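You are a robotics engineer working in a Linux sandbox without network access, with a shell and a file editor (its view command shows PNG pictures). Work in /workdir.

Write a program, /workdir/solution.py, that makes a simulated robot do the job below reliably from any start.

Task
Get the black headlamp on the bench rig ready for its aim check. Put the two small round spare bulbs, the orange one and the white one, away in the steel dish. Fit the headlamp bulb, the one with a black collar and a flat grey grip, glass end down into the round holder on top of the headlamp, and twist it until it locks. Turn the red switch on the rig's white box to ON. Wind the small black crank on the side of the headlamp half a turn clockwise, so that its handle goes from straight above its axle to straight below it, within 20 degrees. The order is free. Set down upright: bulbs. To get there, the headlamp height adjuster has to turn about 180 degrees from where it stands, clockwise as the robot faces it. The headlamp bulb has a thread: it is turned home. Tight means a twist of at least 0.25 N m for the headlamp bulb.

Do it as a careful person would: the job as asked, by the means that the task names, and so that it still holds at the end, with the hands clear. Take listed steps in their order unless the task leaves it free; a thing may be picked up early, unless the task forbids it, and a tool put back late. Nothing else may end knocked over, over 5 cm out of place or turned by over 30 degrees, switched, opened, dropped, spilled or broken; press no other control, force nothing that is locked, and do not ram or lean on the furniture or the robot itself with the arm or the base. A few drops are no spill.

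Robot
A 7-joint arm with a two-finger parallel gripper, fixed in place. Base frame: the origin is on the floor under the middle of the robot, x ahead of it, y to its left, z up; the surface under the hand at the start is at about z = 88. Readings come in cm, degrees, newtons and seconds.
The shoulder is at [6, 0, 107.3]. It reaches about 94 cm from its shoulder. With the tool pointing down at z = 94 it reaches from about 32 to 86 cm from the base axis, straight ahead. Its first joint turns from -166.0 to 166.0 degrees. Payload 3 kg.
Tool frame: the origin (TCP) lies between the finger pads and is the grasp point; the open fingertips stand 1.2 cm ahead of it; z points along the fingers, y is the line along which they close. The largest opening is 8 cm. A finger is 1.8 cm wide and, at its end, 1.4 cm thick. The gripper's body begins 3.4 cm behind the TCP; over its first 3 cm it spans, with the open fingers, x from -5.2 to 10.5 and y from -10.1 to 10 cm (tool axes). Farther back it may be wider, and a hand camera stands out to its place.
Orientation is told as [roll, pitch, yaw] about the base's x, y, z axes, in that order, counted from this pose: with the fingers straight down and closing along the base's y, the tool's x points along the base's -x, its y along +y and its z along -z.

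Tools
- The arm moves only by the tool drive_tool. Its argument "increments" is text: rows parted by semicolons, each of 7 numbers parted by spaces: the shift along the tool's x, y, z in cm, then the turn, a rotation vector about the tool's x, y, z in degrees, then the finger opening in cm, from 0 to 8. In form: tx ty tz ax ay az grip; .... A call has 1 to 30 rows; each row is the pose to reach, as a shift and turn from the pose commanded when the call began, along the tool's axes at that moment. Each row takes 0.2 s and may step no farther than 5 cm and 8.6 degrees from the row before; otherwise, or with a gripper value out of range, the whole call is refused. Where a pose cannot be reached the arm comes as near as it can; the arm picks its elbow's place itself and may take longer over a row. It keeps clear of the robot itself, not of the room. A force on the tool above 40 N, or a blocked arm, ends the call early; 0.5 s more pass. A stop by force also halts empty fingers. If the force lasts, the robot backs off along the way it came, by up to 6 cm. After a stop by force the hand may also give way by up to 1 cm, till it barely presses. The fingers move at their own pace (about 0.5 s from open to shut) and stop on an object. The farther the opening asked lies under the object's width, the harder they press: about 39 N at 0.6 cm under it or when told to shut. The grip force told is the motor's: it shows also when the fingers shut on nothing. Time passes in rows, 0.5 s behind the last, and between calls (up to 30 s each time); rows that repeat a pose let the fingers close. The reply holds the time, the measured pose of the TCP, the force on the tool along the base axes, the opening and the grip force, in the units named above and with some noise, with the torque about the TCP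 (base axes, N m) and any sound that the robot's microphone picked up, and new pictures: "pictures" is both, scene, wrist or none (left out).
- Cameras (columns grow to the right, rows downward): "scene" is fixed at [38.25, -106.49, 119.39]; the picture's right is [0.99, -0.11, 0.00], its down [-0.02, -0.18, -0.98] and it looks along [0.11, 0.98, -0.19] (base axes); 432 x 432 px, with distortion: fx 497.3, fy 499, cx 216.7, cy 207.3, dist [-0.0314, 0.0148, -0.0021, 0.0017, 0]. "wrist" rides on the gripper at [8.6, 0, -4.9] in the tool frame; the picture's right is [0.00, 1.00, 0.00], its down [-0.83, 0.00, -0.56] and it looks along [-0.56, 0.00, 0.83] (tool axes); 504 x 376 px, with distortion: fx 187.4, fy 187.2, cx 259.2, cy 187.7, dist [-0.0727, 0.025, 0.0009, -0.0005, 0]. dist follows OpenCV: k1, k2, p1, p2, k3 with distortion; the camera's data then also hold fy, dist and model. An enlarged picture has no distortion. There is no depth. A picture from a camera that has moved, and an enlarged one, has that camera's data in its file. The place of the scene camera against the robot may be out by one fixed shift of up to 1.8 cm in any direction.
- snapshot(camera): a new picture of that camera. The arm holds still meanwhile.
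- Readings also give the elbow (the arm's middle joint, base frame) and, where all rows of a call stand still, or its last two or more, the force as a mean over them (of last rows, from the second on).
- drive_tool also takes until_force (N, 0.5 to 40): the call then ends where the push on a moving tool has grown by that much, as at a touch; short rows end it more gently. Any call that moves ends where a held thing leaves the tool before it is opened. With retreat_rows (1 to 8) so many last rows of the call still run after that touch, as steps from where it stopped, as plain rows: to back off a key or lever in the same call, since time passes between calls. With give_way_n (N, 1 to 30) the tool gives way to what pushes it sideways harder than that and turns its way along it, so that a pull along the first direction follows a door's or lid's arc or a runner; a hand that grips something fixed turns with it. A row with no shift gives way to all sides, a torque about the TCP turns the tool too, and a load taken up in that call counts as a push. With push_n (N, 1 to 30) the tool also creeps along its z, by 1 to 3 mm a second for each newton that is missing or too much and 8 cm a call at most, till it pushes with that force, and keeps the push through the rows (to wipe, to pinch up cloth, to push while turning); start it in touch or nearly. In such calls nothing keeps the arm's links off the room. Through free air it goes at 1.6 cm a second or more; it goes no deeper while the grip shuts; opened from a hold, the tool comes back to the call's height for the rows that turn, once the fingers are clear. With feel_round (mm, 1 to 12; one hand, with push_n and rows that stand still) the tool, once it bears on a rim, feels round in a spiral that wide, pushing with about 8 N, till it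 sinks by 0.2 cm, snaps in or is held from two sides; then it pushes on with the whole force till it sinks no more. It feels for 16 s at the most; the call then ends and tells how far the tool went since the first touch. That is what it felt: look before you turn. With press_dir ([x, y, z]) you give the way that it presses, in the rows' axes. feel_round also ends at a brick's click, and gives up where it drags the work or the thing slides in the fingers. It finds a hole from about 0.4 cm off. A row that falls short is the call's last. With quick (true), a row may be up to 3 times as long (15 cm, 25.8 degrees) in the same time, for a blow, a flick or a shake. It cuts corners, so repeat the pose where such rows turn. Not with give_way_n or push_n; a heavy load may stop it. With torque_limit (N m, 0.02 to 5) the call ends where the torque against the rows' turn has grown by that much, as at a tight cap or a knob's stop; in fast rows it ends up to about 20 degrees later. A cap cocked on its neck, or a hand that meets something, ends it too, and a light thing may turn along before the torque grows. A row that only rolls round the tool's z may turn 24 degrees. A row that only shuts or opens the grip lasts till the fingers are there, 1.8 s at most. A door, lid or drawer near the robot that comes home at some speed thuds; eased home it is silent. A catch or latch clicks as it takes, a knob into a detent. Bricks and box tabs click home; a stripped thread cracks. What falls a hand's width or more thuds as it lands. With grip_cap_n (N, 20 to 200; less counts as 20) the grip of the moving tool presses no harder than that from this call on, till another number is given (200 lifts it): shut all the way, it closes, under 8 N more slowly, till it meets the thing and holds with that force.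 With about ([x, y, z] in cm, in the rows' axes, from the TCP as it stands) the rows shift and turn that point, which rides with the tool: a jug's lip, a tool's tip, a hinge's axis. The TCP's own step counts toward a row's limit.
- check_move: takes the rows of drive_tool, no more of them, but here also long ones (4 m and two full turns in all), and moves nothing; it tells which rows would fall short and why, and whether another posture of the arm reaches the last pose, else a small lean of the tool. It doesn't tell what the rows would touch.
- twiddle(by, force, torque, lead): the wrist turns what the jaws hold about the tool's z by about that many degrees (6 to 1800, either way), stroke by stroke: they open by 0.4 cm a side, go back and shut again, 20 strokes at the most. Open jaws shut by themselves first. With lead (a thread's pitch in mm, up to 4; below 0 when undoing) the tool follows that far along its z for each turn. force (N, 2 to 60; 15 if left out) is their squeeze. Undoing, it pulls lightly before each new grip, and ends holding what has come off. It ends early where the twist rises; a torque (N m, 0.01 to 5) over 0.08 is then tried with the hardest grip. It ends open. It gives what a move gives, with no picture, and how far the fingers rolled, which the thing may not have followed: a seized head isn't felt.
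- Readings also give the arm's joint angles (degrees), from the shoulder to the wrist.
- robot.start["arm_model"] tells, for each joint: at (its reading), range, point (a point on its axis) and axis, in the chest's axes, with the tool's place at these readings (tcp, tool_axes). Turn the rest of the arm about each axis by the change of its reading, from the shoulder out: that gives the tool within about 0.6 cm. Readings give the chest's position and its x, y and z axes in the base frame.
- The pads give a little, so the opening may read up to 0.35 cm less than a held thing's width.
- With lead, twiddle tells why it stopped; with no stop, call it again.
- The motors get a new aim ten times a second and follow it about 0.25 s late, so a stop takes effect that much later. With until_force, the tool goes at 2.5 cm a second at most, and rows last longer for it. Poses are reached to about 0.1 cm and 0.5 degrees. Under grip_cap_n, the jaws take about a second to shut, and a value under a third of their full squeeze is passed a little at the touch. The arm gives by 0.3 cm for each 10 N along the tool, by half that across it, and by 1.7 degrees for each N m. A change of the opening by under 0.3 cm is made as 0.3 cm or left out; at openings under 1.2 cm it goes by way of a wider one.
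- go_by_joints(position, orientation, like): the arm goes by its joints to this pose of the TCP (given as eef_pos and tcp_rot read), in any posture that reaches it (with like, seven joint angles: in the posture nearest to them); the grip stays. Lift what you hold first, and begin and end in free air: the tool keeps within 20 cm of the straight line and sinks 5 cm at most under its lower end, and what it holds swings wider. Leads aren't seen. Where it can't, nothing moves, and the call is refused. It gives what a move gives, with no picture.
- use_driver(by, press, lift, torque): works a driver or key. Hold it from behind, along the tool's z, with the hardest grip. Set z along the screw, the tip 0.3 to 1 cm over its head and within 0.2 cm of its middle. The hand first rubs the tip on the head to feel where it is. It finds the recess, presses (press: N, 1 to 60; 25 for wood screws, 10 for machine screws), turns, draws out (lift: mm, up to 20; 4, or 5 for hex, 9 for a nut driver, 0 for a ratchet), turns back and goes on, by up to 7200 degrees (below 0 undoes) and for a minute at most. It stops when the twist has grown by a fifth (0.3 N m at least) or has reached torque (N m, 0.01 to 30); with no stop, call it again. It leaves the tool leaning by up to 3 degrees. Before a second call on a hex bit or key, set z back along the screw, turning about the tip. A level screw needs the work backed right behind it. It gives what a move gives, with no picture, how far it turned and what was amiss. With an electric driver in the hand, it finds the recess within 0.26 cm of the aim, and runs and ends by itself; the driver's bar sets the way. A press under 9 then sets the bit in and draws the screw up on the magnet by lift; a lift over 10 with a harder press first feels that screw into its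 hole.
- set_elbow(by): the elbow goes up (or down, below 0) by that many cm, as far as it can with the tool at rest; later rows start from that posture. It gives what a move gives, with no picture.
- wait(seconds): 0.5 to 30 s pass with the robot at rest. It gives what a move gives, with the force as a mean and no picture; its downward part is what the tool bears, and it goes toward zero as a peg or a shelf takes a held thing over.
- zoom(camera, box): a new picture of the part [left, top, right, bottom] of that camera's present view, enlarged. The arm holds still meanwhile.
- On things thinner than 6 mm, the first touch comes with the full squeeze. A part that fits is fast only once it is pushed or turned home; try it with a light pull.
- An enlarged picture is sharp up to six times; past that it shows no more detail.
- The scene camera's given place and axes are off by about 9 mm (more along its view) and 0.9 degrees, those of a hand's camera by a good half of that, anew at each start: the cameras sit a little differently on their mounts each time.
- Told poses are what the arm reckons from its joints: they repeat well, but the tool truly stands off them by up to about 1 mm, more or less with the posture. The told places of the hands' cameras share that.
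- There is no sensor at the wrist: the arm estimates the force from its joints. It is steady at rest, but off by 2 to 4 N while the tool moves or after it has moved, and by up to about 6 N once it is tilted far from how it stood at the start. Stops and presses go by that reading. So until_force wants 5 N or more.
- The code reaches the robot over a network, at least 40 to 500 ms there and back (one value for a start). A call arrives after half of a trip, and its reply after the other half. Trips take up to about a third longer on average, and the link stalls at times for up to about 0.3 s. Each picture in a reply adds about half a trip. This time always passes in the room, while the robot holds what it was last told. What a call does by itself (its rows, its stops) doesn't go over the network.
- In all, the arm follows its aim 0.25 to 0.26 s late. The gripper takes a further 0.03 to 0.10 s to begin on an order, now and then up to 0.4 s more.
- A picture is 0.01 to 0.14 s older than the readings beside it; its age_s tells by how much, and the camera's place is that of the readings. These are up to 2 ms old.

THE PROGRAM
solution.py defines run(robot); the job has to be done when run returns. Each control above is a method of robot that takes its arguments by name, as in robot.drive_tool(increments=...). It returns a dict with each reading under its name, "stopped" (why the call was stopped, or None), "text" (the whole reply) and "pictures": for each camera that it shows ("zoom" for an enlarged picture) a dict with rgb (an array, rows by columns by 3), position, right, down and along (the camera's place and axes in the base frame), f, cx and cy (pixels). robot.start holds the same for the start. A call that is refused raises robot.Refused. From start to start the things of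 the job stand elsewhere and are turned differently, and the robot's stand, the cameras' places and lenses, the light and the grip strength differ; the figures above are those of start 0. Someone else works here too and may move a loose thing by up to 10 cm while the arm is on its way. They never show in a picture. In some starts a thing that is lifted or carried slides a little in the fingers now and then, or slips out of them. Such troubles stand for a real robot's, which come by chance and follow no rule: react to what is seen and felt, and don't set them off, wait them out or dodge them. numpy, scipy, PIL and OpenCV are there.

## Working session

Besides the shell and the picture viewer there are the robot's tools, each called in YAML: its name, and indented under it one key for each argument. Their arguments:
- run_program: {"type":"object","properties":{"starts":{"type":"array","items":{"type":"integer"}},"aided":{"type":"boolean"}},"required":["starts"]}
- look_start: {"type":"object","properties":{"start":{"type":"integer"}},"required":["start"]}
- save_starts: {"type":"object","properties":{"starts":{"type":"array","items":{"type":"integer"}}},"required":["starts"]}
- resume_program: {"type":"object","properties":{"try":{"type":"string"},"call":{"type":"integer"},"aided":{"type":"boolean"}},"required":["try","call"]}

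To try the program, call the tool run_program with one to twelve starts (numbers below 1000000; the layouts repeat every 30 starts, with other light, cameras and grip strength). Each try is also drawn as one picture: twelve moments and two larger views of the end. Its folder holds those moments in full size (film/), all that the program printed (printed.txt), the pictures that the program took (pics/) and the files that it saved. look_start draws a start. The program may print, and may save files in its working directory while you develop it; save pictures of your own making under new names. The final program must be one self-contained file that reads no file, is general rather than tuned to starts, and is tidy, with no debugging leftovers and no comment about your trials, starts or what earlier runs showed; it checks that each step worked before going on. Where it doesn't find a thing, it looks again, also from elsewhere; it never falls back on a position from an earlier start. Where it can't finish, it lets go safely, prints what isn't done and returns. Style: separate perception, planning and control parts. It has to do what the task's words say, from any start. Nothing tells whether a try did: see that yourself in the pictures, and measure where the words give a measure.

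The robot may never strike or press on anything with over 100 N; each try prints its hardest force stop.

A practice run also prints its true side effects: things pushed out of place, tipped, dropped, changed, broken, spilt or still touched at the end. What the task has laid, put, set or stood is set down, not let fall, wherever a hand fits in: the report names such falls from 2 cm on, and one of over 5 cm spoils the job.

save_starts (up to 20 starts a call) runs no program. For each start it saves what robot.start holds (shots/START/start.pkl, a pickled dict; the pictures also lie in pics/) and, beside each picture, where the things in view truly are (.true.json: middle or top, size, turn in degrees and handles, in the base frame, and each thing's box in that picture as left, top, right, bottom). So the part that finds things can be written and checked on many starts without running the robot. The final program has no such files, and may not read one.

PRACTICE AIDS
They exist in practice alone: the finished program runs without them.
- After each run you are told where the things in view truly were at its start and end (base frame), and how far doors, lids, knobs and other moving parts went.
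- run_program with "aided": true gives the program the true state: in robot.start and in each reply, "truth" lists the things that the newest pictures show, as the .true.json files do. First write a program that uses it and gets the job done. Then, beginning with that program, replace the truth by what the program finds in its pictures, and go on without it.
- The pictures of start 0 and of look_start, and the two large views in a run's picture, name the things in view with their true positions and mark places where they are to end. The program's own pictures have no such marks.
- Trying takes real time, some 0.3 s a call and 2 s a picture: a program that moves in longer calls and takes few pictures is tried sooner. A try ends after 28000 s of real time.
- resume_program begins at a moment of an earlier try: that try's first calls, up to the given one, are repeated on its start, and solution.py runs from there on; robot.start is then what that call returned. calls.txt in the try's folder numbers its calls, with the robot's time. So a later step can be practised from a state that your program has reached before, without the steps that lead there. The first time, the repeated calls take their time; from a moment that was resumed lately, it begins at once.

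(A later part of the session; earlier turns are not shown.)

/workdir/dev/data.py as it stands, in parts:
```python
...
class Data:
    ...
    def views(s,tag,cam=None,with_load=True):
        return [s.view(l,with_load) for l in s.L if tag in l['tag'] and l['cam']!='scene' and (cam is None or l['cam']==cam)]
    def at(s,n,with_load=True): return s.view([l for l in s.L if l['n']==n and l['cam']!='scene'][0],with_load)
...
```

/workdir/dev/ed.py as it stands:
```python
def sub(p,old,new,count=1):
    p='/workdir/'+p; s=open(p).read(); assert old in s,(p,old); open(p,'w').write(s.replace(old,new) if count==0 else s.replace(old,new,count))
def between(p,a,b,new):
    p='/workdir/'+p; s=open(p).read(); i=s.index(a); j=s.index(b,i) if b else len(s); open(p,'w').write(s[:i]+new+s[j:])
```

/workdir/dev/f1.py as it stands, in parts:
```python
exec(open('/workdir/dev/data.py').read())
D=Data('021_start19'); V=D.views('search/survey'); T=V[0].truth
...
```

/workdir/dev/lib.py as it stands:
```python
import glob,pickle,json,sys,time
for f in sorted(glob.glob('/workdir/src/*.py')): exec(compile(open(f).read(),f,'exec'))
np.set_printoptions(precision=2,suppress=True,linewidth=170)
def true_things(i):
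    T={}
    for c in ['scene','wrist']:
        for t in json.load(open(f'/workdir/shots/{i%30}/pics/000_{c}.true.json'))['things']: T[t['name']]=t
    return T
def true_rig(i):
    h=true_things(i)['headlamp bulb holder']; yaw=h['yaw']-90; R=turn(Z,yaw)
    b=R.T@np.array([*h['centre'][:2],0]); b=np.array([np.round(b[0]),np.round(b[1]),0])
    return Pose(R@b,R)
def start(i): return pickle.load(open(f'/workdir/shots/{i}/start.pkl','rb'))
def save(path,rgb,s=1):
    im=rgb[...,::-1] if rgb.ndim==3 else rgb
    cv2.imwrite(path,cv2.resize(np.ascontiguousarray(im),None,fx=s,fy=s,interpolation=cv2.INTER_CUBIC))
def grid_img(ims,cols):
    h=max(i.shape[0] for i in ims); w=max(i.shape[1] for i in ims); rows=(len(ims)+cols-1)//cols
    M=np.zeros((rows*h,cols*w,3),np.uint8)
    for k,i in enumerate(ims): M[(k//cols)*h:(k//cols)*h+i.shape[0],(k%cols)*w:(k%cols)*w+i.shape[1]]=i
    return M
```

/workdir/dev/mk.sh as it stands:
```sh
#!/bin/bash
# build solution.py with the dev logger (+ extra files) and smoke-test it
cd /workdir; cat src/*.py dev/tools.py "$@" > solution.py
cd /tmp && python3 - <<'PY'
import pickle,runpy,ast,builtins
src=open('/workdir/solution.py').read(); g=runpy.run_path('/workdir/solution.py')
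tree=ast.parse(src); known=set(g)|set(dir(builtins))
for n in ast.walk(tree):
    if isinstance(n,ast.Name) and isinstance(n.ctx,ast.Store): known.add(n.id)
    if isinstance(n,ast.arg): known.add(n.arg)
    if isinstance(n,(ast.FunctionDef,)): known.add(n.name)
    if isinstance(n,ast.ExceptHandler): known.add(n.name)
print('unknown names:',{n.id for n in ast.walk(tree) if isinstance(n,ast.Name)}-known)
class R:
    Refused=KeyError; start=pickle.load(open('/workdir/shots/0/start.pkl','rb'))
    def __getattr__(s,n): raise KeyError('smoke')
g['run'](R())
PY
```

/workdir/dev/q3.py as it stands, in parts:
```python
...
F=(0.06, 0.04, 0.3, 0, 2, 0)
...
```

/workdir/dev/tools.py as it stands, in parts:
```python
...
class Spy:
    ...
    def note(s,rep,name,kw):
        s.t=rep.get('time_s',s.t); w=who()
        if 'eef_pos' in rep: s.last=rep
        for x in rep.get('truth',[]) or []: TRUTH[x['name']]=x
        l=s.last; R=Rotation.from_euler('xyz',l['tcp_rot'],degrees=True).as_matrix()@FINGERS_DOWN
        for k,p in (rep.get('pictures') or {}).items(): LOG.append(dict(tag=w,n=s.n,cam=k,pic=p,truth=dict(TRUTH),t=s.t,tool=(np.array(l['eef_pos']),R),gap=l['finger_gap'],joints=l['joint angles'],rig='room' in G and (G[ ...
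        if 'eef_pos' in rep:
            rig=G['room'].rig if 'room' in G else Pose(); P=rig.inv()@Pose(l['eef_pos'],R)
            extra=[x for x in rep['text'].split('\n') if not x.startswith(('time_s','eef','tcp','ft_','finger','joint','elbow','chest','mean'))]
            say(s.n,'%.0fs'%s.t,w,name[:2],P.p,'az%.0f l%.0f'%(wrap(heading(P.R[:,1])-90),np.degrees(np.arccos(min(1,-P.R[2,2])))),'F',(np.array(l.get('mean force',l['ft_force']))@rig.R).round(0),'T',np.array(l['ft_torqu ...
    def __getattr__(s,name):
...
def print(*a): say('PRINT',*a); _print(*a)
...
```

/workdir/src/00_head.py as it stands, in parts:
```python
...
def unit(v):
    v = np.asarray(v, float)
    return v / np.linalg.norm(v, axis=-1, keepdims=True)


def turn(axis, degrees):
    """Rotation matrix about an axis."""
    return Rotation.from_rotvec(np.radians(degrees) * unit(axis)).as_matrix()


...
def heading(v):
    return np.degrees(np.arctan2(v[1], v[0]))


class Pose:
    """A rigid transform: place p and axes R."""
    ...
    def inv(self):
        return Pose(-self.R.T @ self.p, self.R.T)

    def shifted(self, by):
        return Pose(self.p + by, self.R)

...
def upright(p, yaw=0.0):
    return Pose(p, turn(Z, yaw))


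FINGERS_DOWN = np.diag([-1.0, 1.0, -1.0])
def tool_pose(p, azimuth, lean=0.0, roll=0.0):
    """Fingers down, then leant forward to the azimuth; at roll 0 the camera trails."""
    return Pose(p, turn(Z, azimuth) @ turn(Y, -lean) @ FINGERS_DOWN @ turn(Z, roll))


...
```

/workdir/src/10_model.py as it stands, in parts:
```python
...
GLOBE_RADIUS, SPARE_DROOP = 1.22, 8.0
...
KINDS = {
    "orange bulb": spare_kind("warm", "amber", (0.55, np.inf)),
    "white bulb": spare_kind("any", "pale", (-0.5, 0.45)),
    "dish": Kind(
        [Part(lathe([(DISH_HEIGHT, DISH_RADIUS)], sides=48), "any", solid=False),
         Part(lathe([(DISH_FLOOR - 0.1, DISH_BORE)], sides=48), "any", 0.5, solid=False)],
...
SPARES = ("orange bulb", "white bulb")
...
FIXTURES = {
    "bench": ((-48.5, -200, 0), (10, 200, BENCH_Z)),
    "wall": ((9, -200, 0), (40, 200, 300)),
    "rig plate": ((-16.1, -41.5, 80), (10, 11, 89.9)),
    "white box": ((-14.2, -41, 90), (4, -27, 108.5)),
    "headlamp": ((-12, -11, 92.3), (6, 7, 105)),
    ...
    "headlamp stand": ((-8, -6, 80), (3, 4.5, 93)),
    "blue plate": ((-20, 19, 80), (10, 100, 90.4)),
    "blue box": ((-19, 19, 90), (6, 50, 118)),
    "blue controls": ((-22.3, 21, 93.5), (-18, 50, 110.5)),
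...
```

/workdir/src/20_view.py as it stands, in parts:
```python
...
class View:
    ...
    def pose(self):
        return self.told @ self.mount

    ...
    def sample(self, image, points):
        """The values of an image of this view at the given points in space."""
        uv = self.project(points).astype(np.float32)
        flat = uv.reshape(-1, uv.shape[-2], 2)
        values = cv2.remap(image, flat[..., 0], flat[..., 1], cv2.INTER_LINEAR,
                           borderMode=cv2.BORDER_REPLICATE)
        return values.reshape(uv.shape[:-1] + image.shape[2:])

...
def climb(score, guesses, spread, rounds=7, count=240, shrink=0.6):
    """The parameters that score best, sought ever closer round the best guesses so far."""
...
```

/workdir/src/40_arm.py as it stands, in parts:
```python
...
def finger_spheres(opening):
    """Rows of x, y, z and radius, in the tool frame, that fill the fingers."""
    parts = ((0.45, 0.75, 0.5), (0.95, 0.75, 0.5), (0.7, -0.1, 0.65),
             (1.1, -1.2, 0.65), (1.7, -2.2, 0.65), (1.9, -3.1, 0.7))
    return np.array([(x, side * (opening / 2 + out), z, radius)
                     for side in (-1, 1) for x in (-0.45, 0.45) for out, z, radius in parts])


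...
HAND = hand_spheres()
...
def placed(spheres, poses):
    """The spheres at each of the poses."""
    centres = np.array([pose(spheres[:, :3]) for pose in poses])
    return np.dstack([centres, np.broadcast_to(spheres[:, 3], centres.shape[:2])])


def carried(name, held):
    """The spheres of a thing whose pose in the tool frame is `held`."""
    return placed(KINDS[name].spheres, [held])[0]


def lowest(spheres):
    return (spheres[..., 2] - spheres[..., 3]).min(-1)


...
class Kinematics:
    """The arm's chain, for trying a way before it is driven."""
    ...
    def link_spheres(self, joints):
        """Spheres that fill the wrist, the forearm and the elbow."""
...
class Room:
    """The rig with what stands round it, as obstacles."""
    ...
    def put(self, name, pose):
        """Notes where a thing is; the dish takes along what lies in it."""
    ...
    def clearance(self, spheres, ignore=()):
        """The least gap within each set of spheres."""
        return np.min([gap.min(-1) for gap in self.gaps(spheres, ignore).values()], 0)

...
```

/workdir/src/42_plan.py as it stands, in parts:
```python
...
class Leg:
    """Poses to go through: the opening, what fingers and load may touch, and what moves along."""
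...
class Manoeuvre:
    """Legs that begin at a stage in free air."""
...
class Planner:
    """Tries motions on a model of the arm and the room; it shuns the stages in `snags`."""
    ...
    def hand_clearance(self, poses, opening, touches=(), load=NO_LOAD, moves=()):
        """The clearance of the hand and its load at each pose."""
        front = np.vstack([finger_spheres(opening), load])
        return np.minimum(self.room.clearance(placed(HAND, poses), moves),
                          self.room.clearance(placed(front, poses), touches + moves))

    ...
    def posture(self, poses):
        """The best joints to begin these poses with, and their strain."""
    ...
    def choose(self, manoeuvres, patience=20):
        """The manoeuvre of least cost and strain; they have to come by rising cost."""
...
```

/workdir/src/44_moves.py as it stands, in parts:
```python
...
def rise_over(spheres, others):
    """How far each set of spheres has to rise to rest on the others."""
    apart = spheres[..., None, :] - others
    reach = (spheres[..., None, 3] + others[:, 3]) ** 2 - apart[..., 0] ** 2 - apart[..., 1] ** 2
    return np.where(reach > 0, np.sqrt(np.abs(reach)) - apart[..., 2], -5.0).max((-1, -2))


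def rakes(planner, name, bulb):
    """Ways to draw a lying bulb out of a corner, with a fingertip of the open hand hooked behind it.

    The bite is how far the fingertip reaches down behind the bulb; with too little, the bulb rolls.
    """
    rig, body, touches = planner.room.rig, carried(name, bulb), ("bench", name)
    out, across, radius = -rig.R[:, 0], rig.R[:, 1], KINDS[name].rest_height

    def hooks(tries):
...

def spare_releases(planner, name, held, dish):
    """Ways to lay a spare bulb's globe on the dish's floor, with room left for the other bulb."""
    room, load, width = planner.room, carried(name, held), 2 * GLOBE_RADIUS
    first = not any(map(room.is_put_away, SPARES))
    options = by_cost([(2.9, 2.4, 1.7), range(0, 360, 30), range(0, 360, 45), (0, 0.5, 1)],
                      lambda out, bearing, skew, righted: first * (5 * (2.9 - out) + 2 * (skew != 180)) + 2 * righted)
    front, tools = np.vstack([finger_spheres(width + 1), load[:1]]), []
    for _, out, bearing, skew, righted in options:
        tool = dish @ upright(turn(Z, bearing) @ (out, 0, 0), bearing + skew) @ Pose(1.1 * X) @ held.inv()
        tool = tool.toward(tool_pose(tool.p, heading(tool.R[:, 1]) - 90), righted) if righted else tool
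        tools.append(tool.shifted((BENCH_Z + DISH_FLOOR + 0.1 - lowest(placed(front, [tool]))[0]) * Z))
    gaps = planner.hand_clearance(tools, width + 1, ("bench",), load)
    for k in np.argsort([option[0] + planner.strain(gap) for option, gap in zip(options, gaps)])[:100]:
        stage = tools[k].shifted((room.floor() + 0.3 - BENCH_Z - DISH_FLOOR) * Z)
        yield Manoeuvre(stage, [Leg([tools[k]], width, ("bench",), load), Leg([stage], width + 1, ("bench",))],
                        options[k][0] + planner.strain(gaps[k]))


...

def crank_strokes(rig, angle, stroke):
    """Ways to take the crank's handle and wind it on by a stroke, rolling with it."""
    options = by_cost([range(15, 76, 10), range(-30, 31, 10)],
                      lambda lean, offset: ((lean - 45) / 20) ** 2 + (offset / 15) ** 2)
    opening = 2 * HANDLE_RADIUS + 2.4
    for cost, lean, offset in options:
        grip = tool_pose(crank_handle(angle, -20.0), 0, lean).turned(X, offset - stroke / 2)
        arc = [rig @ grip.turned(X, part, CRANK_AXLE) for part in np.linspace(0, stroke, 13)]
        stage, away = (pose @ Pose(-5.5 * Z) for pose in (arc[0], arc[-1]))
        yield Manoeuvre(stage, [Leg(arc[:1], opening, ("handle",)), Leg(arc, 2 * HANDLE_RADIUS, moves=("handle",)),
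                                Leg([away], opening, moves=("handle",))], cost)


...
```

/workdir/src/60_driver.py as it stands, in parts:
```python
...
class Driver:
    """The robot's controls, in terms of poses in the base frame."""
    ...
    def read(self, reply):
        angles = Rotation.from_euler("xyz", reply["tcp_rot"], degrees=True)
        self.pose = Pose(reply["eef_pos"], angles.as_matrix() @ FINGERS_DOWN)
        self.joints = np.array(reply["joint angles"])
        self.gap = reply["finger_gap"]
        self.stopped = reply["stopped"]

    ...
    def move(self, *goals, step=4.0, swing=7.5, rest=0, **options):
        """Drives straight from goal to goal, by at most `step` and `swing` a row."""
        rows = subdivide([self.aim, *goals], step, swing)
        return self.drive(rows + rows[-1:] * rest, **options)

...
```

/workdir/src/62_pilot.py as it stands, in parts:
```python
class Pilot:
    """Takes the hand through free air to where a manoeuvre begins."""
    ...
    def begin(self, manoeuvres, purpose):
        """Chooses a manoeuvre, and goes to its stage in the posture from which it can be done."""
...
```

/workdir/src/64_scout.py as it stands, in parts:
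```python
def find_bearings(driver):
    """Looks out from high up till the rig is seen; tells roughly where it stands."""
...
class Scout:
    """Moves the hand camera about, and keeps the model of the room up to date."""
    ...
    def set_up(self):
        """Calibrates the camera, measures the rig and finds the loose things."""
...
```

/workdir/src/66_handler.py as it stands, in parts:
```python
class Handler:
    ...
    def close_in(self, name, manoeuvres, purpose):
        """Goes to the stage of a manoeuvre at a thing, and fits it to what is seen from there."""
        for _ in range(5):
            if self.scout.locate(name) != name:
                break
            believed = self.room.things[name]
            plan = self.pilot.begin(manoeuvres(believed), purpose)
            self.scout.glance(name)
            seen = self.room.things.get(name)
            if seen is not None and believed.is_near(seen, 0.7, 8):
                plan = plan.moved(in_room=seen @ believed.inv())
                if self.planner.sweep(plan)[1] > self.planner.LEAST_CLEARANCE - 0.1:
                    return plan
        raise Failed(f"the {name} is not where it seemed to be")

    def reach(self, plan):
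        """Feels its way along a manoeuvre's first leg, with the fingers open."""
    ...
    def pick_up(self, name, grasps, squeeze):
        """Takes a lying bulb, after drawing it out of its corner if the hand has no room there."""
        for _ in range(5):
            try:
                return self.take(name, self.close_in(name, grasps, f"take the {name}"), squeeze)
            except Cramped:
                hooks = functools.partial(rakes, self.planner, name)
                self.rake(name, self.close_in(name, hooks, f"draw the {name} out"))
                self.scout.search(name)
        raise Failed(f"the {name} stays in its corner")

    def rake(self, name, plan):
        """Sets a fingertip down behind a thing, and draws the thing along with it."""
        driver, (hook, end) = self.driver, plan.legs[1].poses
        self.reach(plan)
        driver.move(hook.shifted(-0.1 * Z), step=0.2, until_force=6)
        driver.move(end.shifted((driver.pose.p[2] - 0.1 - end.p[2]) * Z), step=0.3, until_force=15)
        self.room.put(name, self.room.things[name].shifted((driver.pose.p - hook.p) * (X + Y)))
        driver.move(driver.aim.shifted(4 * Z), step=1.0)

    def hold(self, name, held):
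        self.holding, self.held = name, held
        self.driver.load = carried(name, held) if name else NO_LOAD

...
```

View /tmp/a.png

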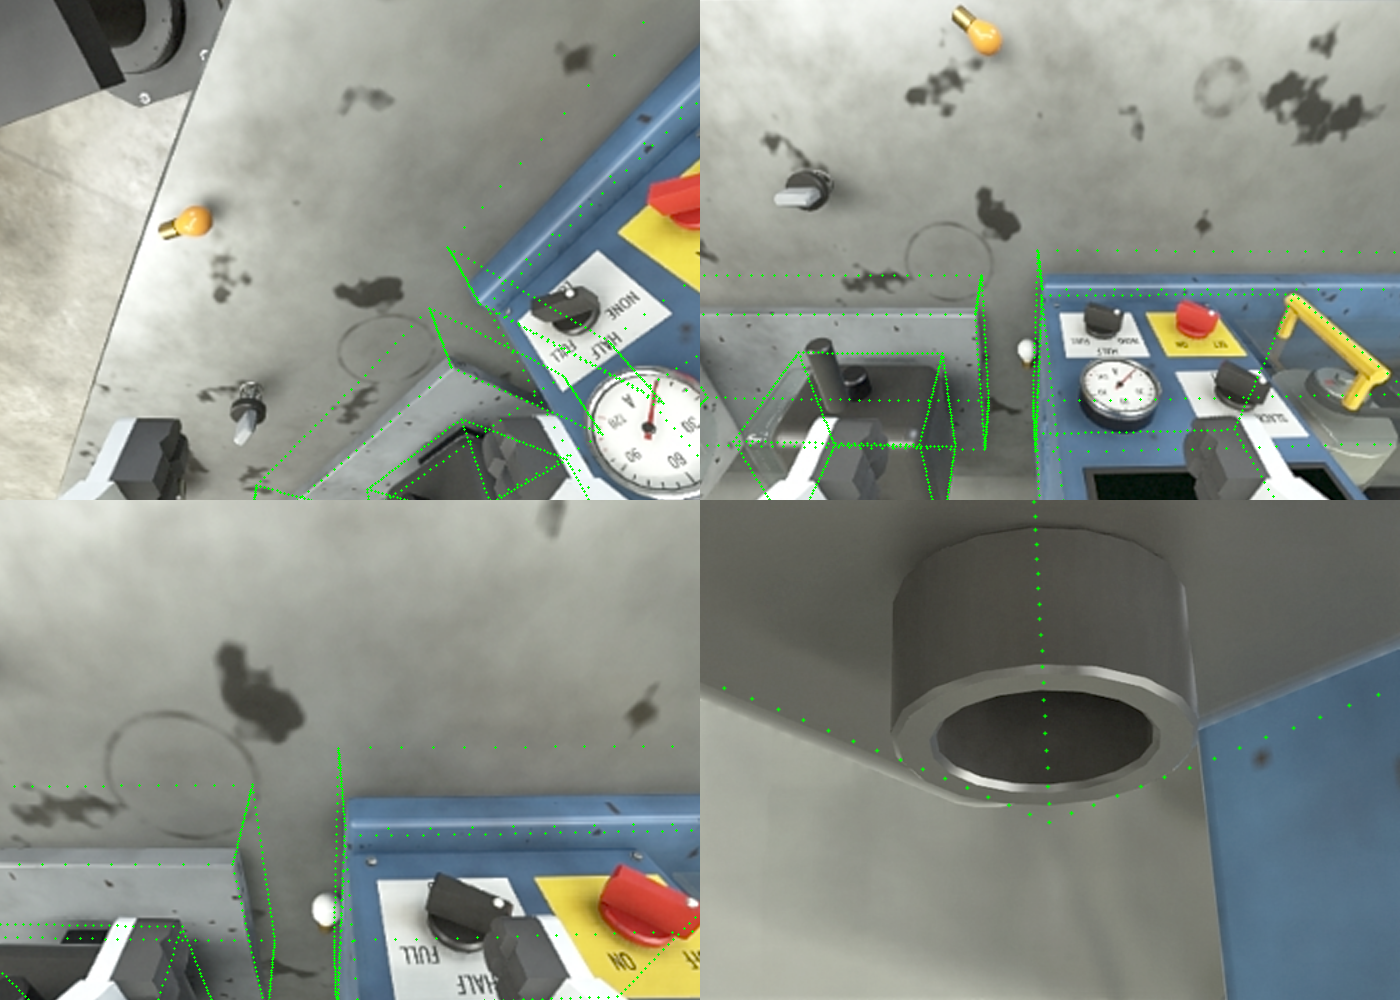

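```bash
cd /workdir; cat > /tmp/t3.py <<'E'
exec(open('/workdir/dev/data.py').read())
st=start(7); arm=Kinematics(st); rig=true_rig(7); room=Room(rig,arm.shoulder); P=Planner(arm,room)
wall=float(sys.argv[1])
for k in ('blue plate','blue box'):
    lo,hi=FIXTURES[k]; FIXTURES[k]=((lo[0],wall,lo[2]),hi)
rng=np.random.default_rng(0)
def spheres(tr,fing,ytip,ztip):
    R=Rotation.from_euler('ZYX',np.column_stack([tr[:,1],-tr[:,2],0*tr[:,0]]),degrees=True).as_matrix()@FINGERS_DOWN@Rotation.from_euler('x',tr[:,3:4],degrees=True).as_matrix()
    op=np.clip(tr[:,4],0,8); F0=finger_spheres(0); F=np.repeat(F0[None],len(tr),0); F[:,:,1]+=np.sign(F0[:,1])*op[:,None]/2
    S=np.concatenate([np.repeat(HAND[None],len(tr),0),F],1); C=np.einsum('nij,nkj->nki',R,S[...,:3])
    idx=len(HAND)+np.where((F0[:,2]>0.7)&(np.sign(F0[:,1])==fing))[0]
    T=C[:,idx]; c=T[np.arange(len(tr)),np.argmin(-T[...,0]-0.5*T[...,1]+0.5*T[...,2],1)]
    p=np.column_stack([tr[:,0],0*op+ytip,0*op+ztip])-c
    return np.dstack([rig(C+p[:,None]),S[...,3]]),p,R
for ytip,ztip in ((17.7,90.7),(17.0,90.4),(16.1,89.4)):
  for fing in (-1,1):
   for azr in ((0,180),(-180,0)):
    def merit(tr): return tr[:,0]+np.minimum(room.clearance(spheres(tr,fing,ytip,ztip)[0])-0.25,0)*10-0.3*np.maximum(np.abs(tr[:,1]-np.mean(azr))-90,0)
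    n=20000
    G=np.column_stack([rng.uniform(-15,-7,n),rng.uniform(*azr,n),rng.uniform(-70,70,n),rng.uniform(-60,60,n),rng.uniform(2,12,n)])
    b,m=climb(merit,G,(1,10,8,8,1),24,400,0.85); S,p,R=spheres(b[None],fing,ytip,ztip)
    gaps={k:int(v.argmin()) for k,v in room.gaps(S).items() if v.min()<0.4}
    print(ytip,ztip,fing,b.round(1),'%.1f'%m,gaps,'strain %.1f'%P.posture([rig@Pose(p[0],R[0])])[1],flush=True)
E
(OMP_NUM_THREADS=1 timeout 550 python3 /tmp/t3.py 19 > /tmp/o0 2>&1 &  OMP_NUM_THREADS=1 timeout 550 python3 /tmp/t3.py 19.5 > /tmp/o1 2>&1; wait); cat /tmp/o0; echo; cat /tmp/o1
```

```text
17.7 90.7 -1 [-11.  110.3  29.6  13.1  12. ] -12.8 {'bench': 98, 'rig plate': 60, 'headlamp': 61, 'blue box': 80} strain 1.2
17.7 90.7 -1 [ -14.6 -125.7  -62.2  -30.5    6.8] -14.6 {'bench': 42, 'headlamp': 25, 'blue plate': 1, 'blue box': 14, 'blue controls': 13} strain 0.2
17.7 90.7 1 [-13.4  97.9  31.   60.7  12.3] -13.4 {'bench': 25, 'headlamp': 34, 'blue plate': 12, 'blue box': 54} strain 1.1
17.7 90.7 1 [ -13.1 -123.   -68.2    6.    11.2] -13.1 {'bench': 54, 'headlamp': 78, 'blue box': 58, 'blue controls': 88} strain 0.0
17.0 90.4 -1 [-10.8 102.8  22.7   8.2   9.4] -10.8 {'bench': 98, 'headlamp': 69, 'blue box': 42} strain 1.2
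17.0 90.4 -1 [ -14.5 -119.7  -58.3  -36.7    5.6] -14.5 {'bench': 42, 'headlamp': 25, 'blue plate': 13, 'blue box': 14} strain 0.4
17.0 90.4 1 [-12.8  99.6  25.   55.1   9.9] -12.8 {'bench': 25, 'headlamp': 34, 'blue box': 54} strain 0.8
17.0 90.4 1 [ -12.7 -128.4  -65.9    7.6   12.2] -12.7 {'bench': 54, 'headlamp': 41, 'blue plate': 79, 'blue box': 58, 'blue controls': 89} strain 0.0
16.1 89.4 -1 [-10.9 101.6  14.9   2.5  11.2] -10.9 {'bench': 98, 'headlamp': 69, 'blue box': 42} strain 1.6
16.1 89.4 -1 [ -14.9 -133.4  -46.   -25.8    4.9] -14.9 {'bench': 80, 'rig plate': 91, 'headlamp': 25, 'blue plate': 13, 'blue box': 14} strain 2.9
16.1 89.4 1 [-9.6 79.4 21.5 51.6  8.7] -11.2 {'bench': 25, 'headlamp': 34, 'blue plate': 12, 'blue box': 54} strain 1.1
16.1 89.4 1 [-13.7 -70.2 -30.1  -4.4  12. ] -13.8 {'bench': 80, 'headlamp': 69, 'blue box': 63, 'blue controls': 64} strain 0.4

17.7 90.7 -1 [-10.2 101.1  26.   10.    9.2] -10.2 {'bench': 98, 'headlamp': 69, 'blue box': 42} strain 1.2
17.7 90.7 -1 [ -14.4 -112.5  -59.3  -43.1    5.6] -14.4 {'bench': 42, 'headlamp': 25, 'blue plate': 1} strain 0.7
17.7 90.7 1 [-11.6  96.7  27.4  61.1  10.1] -11.7 {'bench': 25, 'headlamp': 34, 'blue box': 54} strain inf
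17.7 90.7 1 [ -12.5 -122.2  -67.6    2.4   10.4] -12.5 {'bench': 54, 'headlamp': 78, 'blue plate': 79, 'blue box': 58, 'blue controls': 89} strain 0.0
17.0 90.4 -1 [-9.5 95.7 22.8  8.2 11.2] -9.5 {'bench': 98, 'headlamp': 69, 'blue box': 42} strain 1.6
17.0 90.4 -1 [ -14.3 -105.3  -61.2  -49.3    4.5] -14.3 {'bench': 42, 'headlamp': 25, 'blue plate': 0} strain 0.6
17.0 90.4 1 [-9.6 86.2 25.3 59.1  8.5] -10.3 {'bench': 25, 'headlamp': 58, 'blue plate': 12, 'blue box': 54} strain inf
17.0 90.4 1 [ -12.6 -127.2  -65.5    6.1    9.5] -12.6 {'bench': 54, 'headlamp': 41, 'blue plate': 79, 'blue controls': 89} strain 0.0
16.1 89.4 -1 [-9.4 94.6 14.4  2.5  8.8] -9.4 {'bench': 98, 'headlamp': 69, 'blue box': 42} strain 1.6
16.1 89.4 -1 [ -14.8 -138.5  -46.   -22.3    5.9] -14.8 {'bench': 80, 'rig plate': 91, 'headlamp': 25, 'blue plate': 13, 'blue box': 14} strain 3.1
16.1 89.4 1 [-9.1 77.3 19.4 50.8 10.3] -9.5 {'bench': 25, 'headlamp': 77, 'blue box': 41} strain 0.5
16.1 89.4 1 [-13.7 -70.6 -30.1  -4.3  13.9] -13.7 {'bench': 80, 'headlamp': 69, 'blue box': 60, 'blue controls': 64} strain 0.4
```

```bash
cd /workdir; cat > /tmp/t4.py <<'E'
exec(open('/workdir/dev/data.py').read())
# rectified pictures of the blue box's front face (x=-19) and of the plate's top, from several views
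ims=[]
for r,ns in (('018_start7',(29,70)),('025_start77',None)):
    D=Data(r)
    V=[D.at(n) for n in ns] if ns else [v for v in D.views('survey','wrist')][-1:]+D.views('put_away','wrist')[:1]
    for v in V:
        print(r,v.n,D.rig.inv()(v.pose.p))
        ys,zs=np.meshgrid(np.arange(17,22,0.02),np.arange(119,87,-0.1))
        a=v.sample(v.rgb,D.rig(np.stack([0*ys-19,ys,zs],-1)))
        ys,xs=np.meshgrid(np.arange(17,22,0.02),np.arange(-6,-22,-0.05))
        b=v.sample(v.rgb,D.rig(np.stack([xs,ys,0*ys+90],-1)))
        c=v.sample(v.rgb,D.rig(np.stack([xs,ys,0*ys+88],-1)))
        im=np.vstack([a,b,c]); im=np.clip(255*(im/255.)**0.6,0,255).astype(np.uint8)
        for k in (100,125,150): im[::6,k]=(255,0,0)
        ims.append(im)
save('/tmp/a.png',grid_img(ims,4))
E
python3 /tmp/t4.py
```

```text
018_start7 29 [-42.73  16.06 127.21]
018_start7 70 [-36.71  17.47 108.44]
025_start77 28 [-42.38  15.42 127.95]
025_start77 92 [-36.98 -26.1  109.15]
```

View /tmp/a.png

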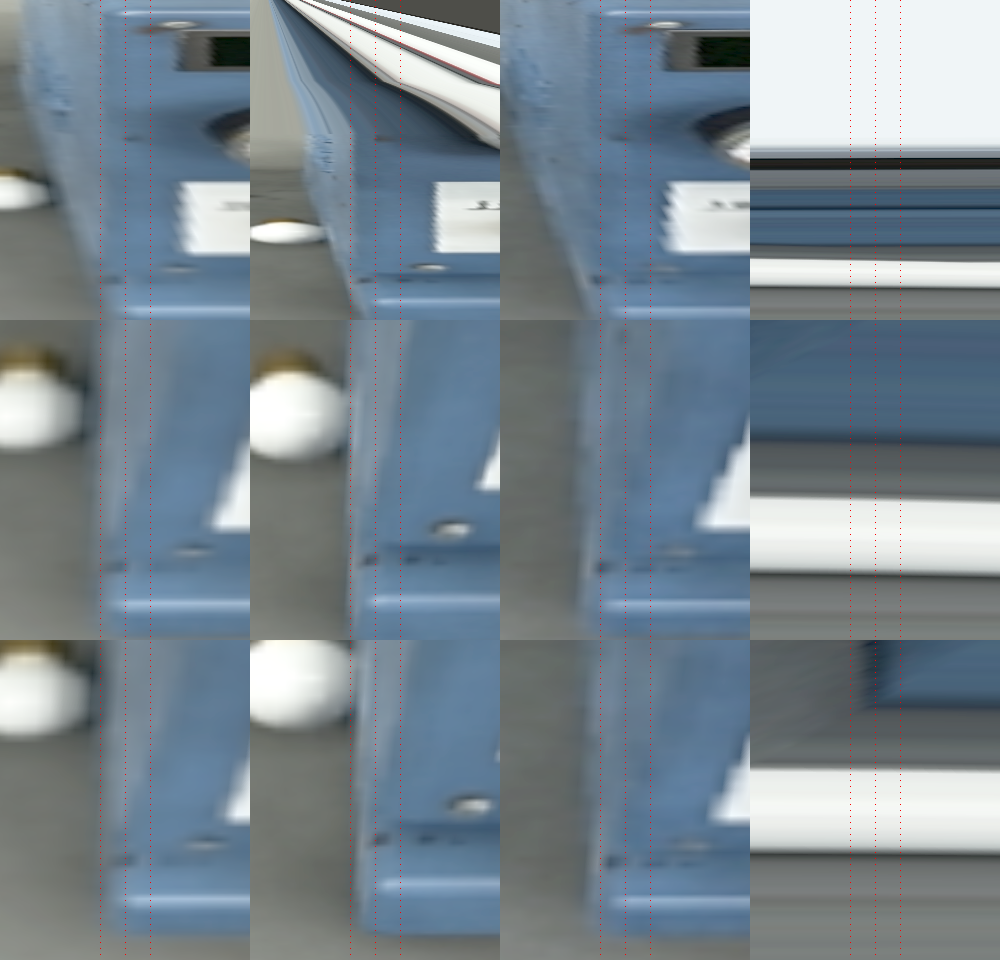

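```bash
cd /workdir; cat > dev/touch.py <<'E'
def go_(robot):
    driver, arm = Driver(robot), Kinematics(robot.start)
    room = Room(find_bearings(driver), arm.shoulder); planner=Planner(arm, room)
    scout = Scout(Pilot(driver, planner)); scout.set_up(); rig=room.rig
    S=np.vstack([HAND,finger_spheres(8)])
    def report(tag):
        gaps={k:(round(float(v.min()),2),int(v.argmin())) for k,v in room.gaps(placed(S,[driver.pose])).items() if v.min()<0.5}
        L={k:(round(float(v.min()),2),int(v.argmin())) for k,v in room.gaps(arm.link_spheres(driver.joints)).items() if v.min()<1}
        print(tag,bool(driver.stopped),rig.inv()(driver.pose.p),gaps,L)
    for az,lean,side,z in ((102,15,2.5,90.0),(95,22,4,90.2),(108,28,10,91),(90,15,0,90),(100,8,0,90)):
        def at(x,y): return rig@tool_pose((x,y,z),az,lean)@Pose(R=turn(X,side))
        ys=np.arange(18,10,-0.05); g=room.gaps(placed(S,[at(-17,y) for y in ys]))['blue box'].min(1); y=ys[np.argmax(g>0.45)]
        print('TRY',az,lean,side,y)
        try: scout.pilot.begin([Manoeuvre(at(-26,y-1).shifted(5*Z),[Leg([at(-20,y-1),at(-19,y)],8,('bench',))])],'try')
        except Failed as e: print(e); continue
        driver.move(at(-20,y-1),at(-18,y),step=0.5,until_force=8); report(' in')
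        driver.move(at(-18,y+1.5),step=0.1,until_force=6); report(' wall')
        driver.move(at(-18,y),step=0.5)
        driver.move(at(-11,y),step=0.12,until_force=6); report(' deep')
        driver.move(at(-20,y),at(-22,y-1),at(-26,y-1).shifted(5*Z),step=1)
E
dev/mk.sh dev/touch.py 2>&1 | tail -3
```

```text
unknown names: set()
EXC <run_path>.Failed: drive_tool was refused ('smoke')
```

run_program:
  starts: [69]
  aided: true

```text
start 69: the program ran to its end; ended at 116 s after 59 calls; force stops 0; side effects: none; picture: runs/026_start69/film.png
truly, at the start (base frame, cm): indicator bulb middle [16.3, 40.9, 89.2], turned 5.0 degrees; steel parts dish middle [63.0, 17.9, 90.1], turned -66.0 degrees; brake light bulb middle [29.2, 50.1, 89.2], turned -169.0 degrees; headlamp bulb holder middle [65.1, 50.9, 106.4], turned 135.0 degrees; headlamp rig switch middle [78.3, 16.0, 96.0], turned to 0.0 degrees (shut 0.0, open 90.0); headlamp height adjuster middle [54.2, 38.6, 101.3], turned to -0.0 degrees (shut 0.0, open 360.0); headlamp bulb middle [46.0, 24.7, 91.1], turned -45.0 degrees; headlamp reflector middle [69.8, 42.3, 99.0], turned to -0.0 degrees (shut 0.0, open 360.0); alternator load dial middle [33.4, 53.9, 97.0], turned to 0.0 degrees (shut 0.0, open 120.0)
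truly, at the end (base frame, cm): indicator bulb middle [16.3, 40.9, 89.2], turned 5.0 degrees; steel parts dish middle [63.0, 17.9, 90.1], turned -66.0 degrees; brake light bulb middle [29.2, 50.1, 89.2], turned -169.0 degrees; headlamp bulb holder middle [65.1, 50.9, 106.4], turned 135.0 degrees; headlamp rig switch middle [78.3, 16.0, 96.0], turned to 0.0 degrees (shut 0.0, open 90.0); headlamp height adjuster middle [54.2, 38.6, 101.3], turned to -0.0 degrees (shut 0.0, open 360.0); alternator load dial middle [33.4, 53.9, 97.0], turned to 0.0 degrees (shut 0.0, open 120.0); headlamp bulb middle [46.0, 24.7, 91.1], turned -45.0 degrees; alternator rig switch middle [26.7, 60.6, 97.0], turned to 0.0 degrees (shut 0.0, open 90.0); belt tension knob middle [26.7, 60.6, 106.0], turned to -0.0 degrees (shut 0.0, open 90.0); idler pulley middle [39.4, 31.3, 67.1], turned -41.0 degrees; headlamp reflector middle [69.8, 42.3, 99.0], turned to -0.0 degrees (shut 0.0, open 360.0); large ball bearing middle [47.3, 23.8, 66.8], turned -43.0 degrees; bulb drawer middle [18.5, 56.7, 68.7], slid to 0.0 (shut 0.0, open 40.0); pulley drawer middle [55.3, 19.9, 68.7], slid to 0.0 (shut 0.0, open 40.0); rig alternator pulley middle [20.5, 78.5, 99.5], turned to 0.0 degrees (shut 0.0, open 360.0)
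truly, parts that move: headlamp rig switch turns from 0 (shut) to 90 (open) degrees: 0 at the start, 0 to 0 on the way, 0 at the end; headlamp height adjuster turns from 0 (shut) to 360 (open) degrees: -0 at the start, -0 to -0 on the way, -0 at the end; headlamp reflector turns from 0 (shut) to 360 (open) degrees: -0 at the start, -0 to -0 on the way, -0 at the end; alternator load dial turns from 0 (shut) to 120 (open) degrees: 0 at the start, 0 to 0 on the way, 0 at the end; battery load tester load 10 s button slides from 0 (shut) to 6 (open) mm: -0 at the start, -0 to -0 on the way, -0 at the end; pulley drawer slides from 0 (shut) to 400 (open) mm: 0 at the start, 0 to 0 on the way, 0 at the end; belt tension knob turns from 0 (shut) to 90 (open) degrees: -0 at the start, -0 to -0 on the way, -0 at the end; alternator rig switch turns from 0 (shut) to 90 (open) degrees: 0 at the start, 0 to 0 on the way, 0 at the end
TRY 102 15 2.5 14.299999999999947
 in False [-17.97  14.28  90.02] {'bench': (0.48, 98)} {}
 wall True [-18.01  14.97  90.01] {'bench': (0.46, 98), 'blue box': (-0.13, 42)} {}
 deep True [-15.5   14.26  90.02] {'bench': (0.49, 98), 'headlamp': (-0.0, 62)} {'blue controls': (0.42, 2)}
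TRY 95 22 4 15.19999999999996
the hand has no room to try
TRY 108 28 10 15.84999999999997
 in False [-18.02  15.88  91.02] {'headlamp': (0.08, 76), 'blue box': (0.41, 42)} {}
 wall True [-18.01  16.42  91.01] {'blue box': (-0.1, 42)} {}
 deep True [-16.61  15.99  90.93] {'headlamp': (0.2, 76), 'blue box': (0.29, 42)} {'blue box': (0.41, 2)}
TRY 90 15 0 14.549999999999951
the hand has no room to try
TRY 100 8 0 13.649999999999938
 in False [-18.03  13.65  90.05] {'blue box': (0.48, 42)} {}
 wall True [-18.03  14.25  90.02] {'blue box': (-0.08, 42)} {'blue controls': (0.9, 2)}
 deep True [-15.17  13.65  89.98] {'headlamp': (0.01, 62), 'blue box': (0.45, 42)} {'blue box': (0.72, 2), 'blue controls': (-0.83, 2)}
tilts {'o': 0, 'w': 0, 'd': 0, 'h': 0}
```

```bash
cd /workdir; ls runs/018_start7; sed -n 1,400p runs/018_start7/out.txt | awk '/^[0-9]+ /{n=$1} n>=43 && n<=72' | sed 's/  */ /g; s/put_away\/pick_spare\///' | cut -c1-170 | grep -v 'swing go'; cat runs/018_start7/printed.txt | tail -5;  cat dev/only.py
```

```text
calls.txt
film
film.png
log.pkl
out.txt
pics
printed.txt
solution.py
44 76s _co/rake/reach/set_fingers dr [-21.76 14.7 97.28] az97 l18 F [-1. 1. -0.] T [ 0.11 -0.06 0. ] g 8.0 0.0
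45 81s _co/rake/reach dr [-14.99 14.85 92.25] az96 l18 F [-1. 1. -1.] T [ 0.09 0.01 -0.14] g 8.0 0.0
46 83s _co/rake dr [-15.01 14.87 91.15] az96 l18 F [0. 1. 0.] T [-0.07 -0.07 -0.02] g 8.0 0.1
 BULB [-10.36 17.22 89.22] yaw -135.0 tilt 0 [88.0, 90.5]
48 85s _co/rake dr [-14.98 14.8 90.19] az96 l18 F [-1. 1. -0.] T [ 0.01 -0.3 0.07] g 8.0 0.0
 BULB [-10.15 17.59 89.22] yaw -136.0 tilt 0 [88.0, 90.5]
50 88s _co/rake dr [-16.84 14.88 90.17] az96 l18 F [ 0. 1. -0.] T [-0.04 0.03 -0.08] g 8.0 0.1
 BULB [-10.22 17.56 89.22] yaw -138.0 tilt 0 [88.0, 90.5]
52 90s _co/rake dr [-18.46 14.8 90.23] az96 l18 F [-0. 2. 0.] T [-0.05 0.05 -0.07] g 8.0 0.0
 BULB [-10.22 17.56 89.22] yaw -138.0 tilt 0 [88.0, 90.5]
54 93s _co/rake dr [-20.26 14.91 90.15] az96 l18 F [ 0. 2. -1.] T [ 0.13 0.14 -0.03] g 8.0 0.0
 BULB [-10.22 17.56 89.22] yaw -138.0 tilt 0 [88.0, 90.5]
56 96s _co/rake dr [-22.06 14.91 90.2 ] az96 l18 F [ 1. 2. -0.] T [-0.03 0.17 -0.08] g 8.0 0.0
 BULB [-10.22 17.56 89.22] yaw -138.0 tilt 0 [88.0, 90.5]
58 98s _co/rake dr [-23.78 14.92 90.16] az96 l18 F [ 1. 1. -1.] T [-0.1 0.17 -0.09] g 8.0 0.1
 BULB [-10.22 17.56 89.22] yaw -138.0 tilt 0 [88.0, 90.5]
60 101s _co/rake dr [-25.6 14.95 90.16] az96 l18 F [-0. 1. -0.] T [ 0.13 0.18 -0.07] g 8.0 0.0
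 BULB [-10.22 17.56 89.22] yaw -138.0 tilt 0 [88.0, 90.5]
62 103s _co/rake dr [-27.05 14.91 90.14] az96 l18 F [ 0. 2. -0.] T [-0.06 0.08 -0.15] g 8.0 0.2
 BULB [-10.22 17.56 89.22] yaw -138.0 tilt 0 [88.0, 90.5]
64 105s _co/rake dr [-27.06 15.06 94.16] az96 l18 F [-2. 1. -2.] T [ 0.15 -0.1 -0.09] g 8.0 0.1
 recognise white bulb [0.13] 
 recognise white bulb [0.19, 0.61, 0.22, 0.27, 0.21, 0.22, 0.21] 
 recognise white bulb [0.52] 
 NOTE white bulb [-10.11 17.73 89.22] 178 err [-0.1 -0.17 0. ] 0 tilt 0
 plan ['close_in', 'begin'] None
 plan ['close_in', 'begin'] None
PRINT Trying to put the white bulb away: the hand has no room to draw the white bulb out.
 plan ['pick_spare', 'spare_flip_costs'] c2.3 cl1.0
 plan ['pick_spare', 'spare_flip_costs'] c2.3 cl1.0
 plan ['close_in', 'begin'] None
 plan ['close_in', 'begin'] None
PRINT Trying to put the white bulb away: the hand has no room to draw the white bulb out.
 plan ['pick_spare', 'spare_flip_costs'] c2.3 cl1.0
 plan ['pick_spare', 'spare_flip_costs'] c2.3 cl1.0
 plan ['close_in', 'begin'] None
 plan ['close_in', 'begin'] None
PRINT Trying to put the white bulb away: the hand has no room to draw the white bulb out.
PRINT Not done: put the white bulb away.
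Trying to put the white bulb away: the hand has no room to draw the white bulb out.
Trying to put the white bulb away: the hand has no room to draw the white bulb out.
Trying to put the white bulb away: the hand has no room to draw the white bulb out.
Not done: put the white bulb away.
def _only(r,s,*a): s.steps={k:v for k,v in s.steps.items() if 'white' in k}; s.ROUNDS=1; s.TRIES=3
hook(Job,'__init__',_only)
SPARES_=SPARES
def _co(s): return [t for t in s.steps if not s.attempt(t)]
Job.carry_out=_co
_drive=Driver.drive
def drive(s,rows,opening=None,**o):
    if who().endswith('rake') and len(rows)>6:
        for k in range(0,len(rows),6):
            ok=_drive(s,rows[k:k+6],opening,**o); s.robot.snapshot(camera='wrist'); t=TRUTH['brake light bulb']
            say('   BULB',G['room'].rig.inv()(true_pose('white bulb').p),'yaw',t['yaw'],'tilt',t['tilt'],t['foot_top_z'])
            if not ok: return False
        return True
    return _drive(s,rows,opening,**o)
Driver.drive=drive
```

```bash
cd /workdir; cp -r src /tmp/src_bak2; python3 - <<'E'
exec(open('/workdir/dev/ed.py').read())
between('src/44_moves.py','def rakes(','def spare_releases(','''def best_touch(planner, name, bulb, worth):
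    """The pose of the open hand that is worth most, of those where a fingertip rests on or by a bulb."""
    rig, body, ground = planner.room.rig, carried(name, bulb), bulb.p[2] - KINDS[name].rest_height

    def rested(tries):
        poses = [rig @ tool_pose(rig.inv()(bulb.p) + (x, y, 0), azimuth, lean) @ Pose(R=turn(X, side))
                 for x, y, azimuth, lean, side in tries]
        fingers = placed(finger_spheres(8), poses)
        rises = np.maximum(rise_over(fingers, body), ground + 0.3 - lowest(fingers))
        return [pose.shifted(rise * Z) for pose, rise in zip(poses, rises)]

    def merit(tries):
        poses = rested(tries)
        spare = planner.hand_clearance(poses, 8, ("bench", name)) - planner.LEAST_CLEARANCE - 0.1
        return worth(poses) + np.minimum(10 * spare, 0.4 * np.minimum(spare, 0.8))

    guesses = list(itertools.product((-5, -4, -3), (-1.5, 0, 1.5), range(-90, 121, 15), (0, 12, 24), (-8, 0, 8)))
    return rested([climb(merit, guesses, (0.8, 0.8, 10, 6, 5), 14, 240, 0.8)[0]])[0]


def stroke(rig, name, bulb, poses, cost):
    """A stroke of a fingertip through some poses at a lying bulb."""
    out, touches = -rig.R[:, 0], ("bench", name)
    above = poses[0].shifted((bulb.p[2] + KINDS[name].rest_height + 1.8 - poses[0].p[2]) * Z)
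    return Manoeuvre(above.shifted(7 * out + 5 * Z), [Leg([above.shifted(4 * out), above], 8, touches),
                     Leg(poses, 8, touches), Leg([poses[-1].shifted(4 * Z)], 8, touches)], cost)


def hook_strokes(planner, name, bulb):
    """Ways to draw a lying bulb out of a corner, with a fingertip hooked behind it."""
    rig, body = planner.room.rig, carried(name, bulb)
    out, across = -rig.R[:, 0], rig.R[:, 1]

    def bites(poses):
        """How far the fingertip reaches down behind the bulb; with too little, the bulb turns over."""
        fingers = placed(finger_spheres(8), poses)
        return np.max([rise_over(fingers + np.append(pull * out, 0), body) for pull in np.linspace(0.4, 2.4, 6)], 0)

    def worth(poses):
        tips = np.array([pose(Z - 4 * np.sign(pose.R[:, 1] @ out) * Y) for pose in poses])
        off_middle = np.abs((tips - body[:, :3].mean(0)) @ across)
        askew = np.array([pose.R[:, 1] @ across for pose in poses]) ** 2
        return np.interp(bites(poses), (-5, 0.32, 0.8), (-25, 0.6, 0.9)) - 0.25 * off_middle - 0.5 * askew

    hook = best_touch(planner, name, bulb, worth)
    if bites([hook])[0] > 0.2:
        for cost, pull in enumerate((12, 8, 5, 3)):
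            yield stroke(rig, name, bulb, [hook, hook.shifted(pull * out)], cost)


def rolling_strokes(planner, name, bulb):
    """Ways to roll a spare bulb a little way out, globe first, under a fingertip."""
    rig, ahead = planner.room.rig, bulb.R[:, 0]

    def worth(poses):
        from_globe = placed(finger_spheres(8), poses)[..., :3] - bulb.p
        return -np.linalg.norm(from_globe - (GLOBE_RADIUS + 0.5) * unit(Z - 0.3 * ahead), axis=-1).min(-1)

    if name in SPARES and ahead @ rig.R[:, 0] < -0.7:
        top = best_touch(planner, name, bulb, worth).shifted(-0.2 * Z)
        if worth([top])[0] > -1.2:
            yield stroke(rig, name, bulb, [top, top.shifted(-0.1 * Z), top.shifted(1.4 * ahead - 0.25 * Z)], 10)


def rakes(planner, name, bulb):
    yield from hook_strokes(planner, name, bulb)
    yield from rolling_strokes(planner, name, bulb)


''')
between('src/66_handler.py','    def rake(','    def hold(','''    def rake(self, name, plan):
        """Sets a fingertip down on or behind a thing, and draws the thing along with it."""
        driver, (touch, *onward) = self.driver, plan.legs[1].poses
        self.reach(plan)
        driver.move(touch.shifted(-0.1 * Z), step=0.2, until_force=6)
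        lift = (driver.pose.p[2] - 0.1 - touch.p[2]) * Z
        driver.move(*(pose.shifted(lift) for pose in onward), step=0.3, until_force=15)
        self.room.put(name, self.room.things[name].shifted((driver.pose.p - touch.p) * (X + Y)))
        driver.move(driver.aim.shifted(4 * Z), step=1.0)

''')
sub('src/66_handler.py','''        for _ in range(5):
            try:
                return self.take''','''        for _ in range(8):
            try:
                return self.take''')
sub('src/66_handler.py','''                hooks = functools.partial(rakes, self.planner, name)
                self.rake(name, self.close_in(name, hooks,''','''                strokes = functools.partial(rakes, self.planner, name)
                self.rake(name, self.close_in(name, strokes,''')
sub('src/44_moves.py','def crank_strokes(rig, angle, stroke):','def crank_strokes(rig, angle, swing):')
sub('src/44_moves.py','"""Ways to take the crank\'s handle and wind it on by a stroke, rolling with it."""','"""Ways to take the crank\'s handle and wind it on by a swing, rolling with it."""')
sub('src/44_moves.py','offset - stroke / 2','offset - swing / 2')
sub('src/44_moves.py','np.linspace(0, stroke, 13)','np.linspace(0, swing, 13)')
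E
cat > /tmp/t5.py <<'E'
exec(open('/workdir/dev/data.py').read())
st=start(7); arm=Kinematics(st); rig=true_rig(7); room=Room(rig,arm.shoulder); P=Planner(arm,room)
for x,y,h in ((-10.36,17.22,180),(-10.2,17.6,178),(-10.9,17.3,180),(-11.5,17.3,180),(-12,17.6,180),(-12.5,17.7,180)):
    B=rig@upright((x,y,89.22),h); room.put('white bulb',B); t=time.time()
    m=P.choose(rakes(P,'white bulb',B))
    if m is None: print(x,y,None); continue
    p=m.legs[1].poses[0]; F=(rig.inv()(p(finger_spheres(8)[:,:3]))-(x,y,89.22)); c=F[np.linalg.norm(F,axis=1).argmin()]
    q=rig.inv()@p
    print(x,y,'n',len(m.legs[1].poses),'c%.1f cl%.2f'%(m.cost,m.clearance),'tip',c,q.p,'az%.0f l%.0f'%(heading(q.R[:,1])-90,np.degrees(np.arccos(-q.R[2,2]))),'%.0fs'%(time.time()-t))
E
timeout 500 python3 /tmp/t5.py
```

```text
-10.36 17.22 n 3 c16.1 cl0.40 tip [-0.12 -0.78  1.52] [-15.27  14.96  90.36] az-261 l22 2s
-10.2 17.6 None
-10.9 17.3 n 3 c16.0 cl0.40 tip [-0.33 -0.77  1.62] [-15.48  15.02  90.46] az-259 l23 2s
-11.5 17.3 n 2 c6.4 cl0.40 tip [ 0.29 -1.69  0.22] [-15.53  14.28  89.86] az-261 l14 2s
-12 17.6 n 2 c6.1 cl0.40 tip [ 0.4  -1.63  0.41] [-15.89  14.51  89.95] az-259 l16 2s
-12.5 17.7 n 2 c5.8 cl0.42 tip [ 0.4  -1.66  0.27] [-16.34  14.47  89.87] az-258 l16 2s
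```

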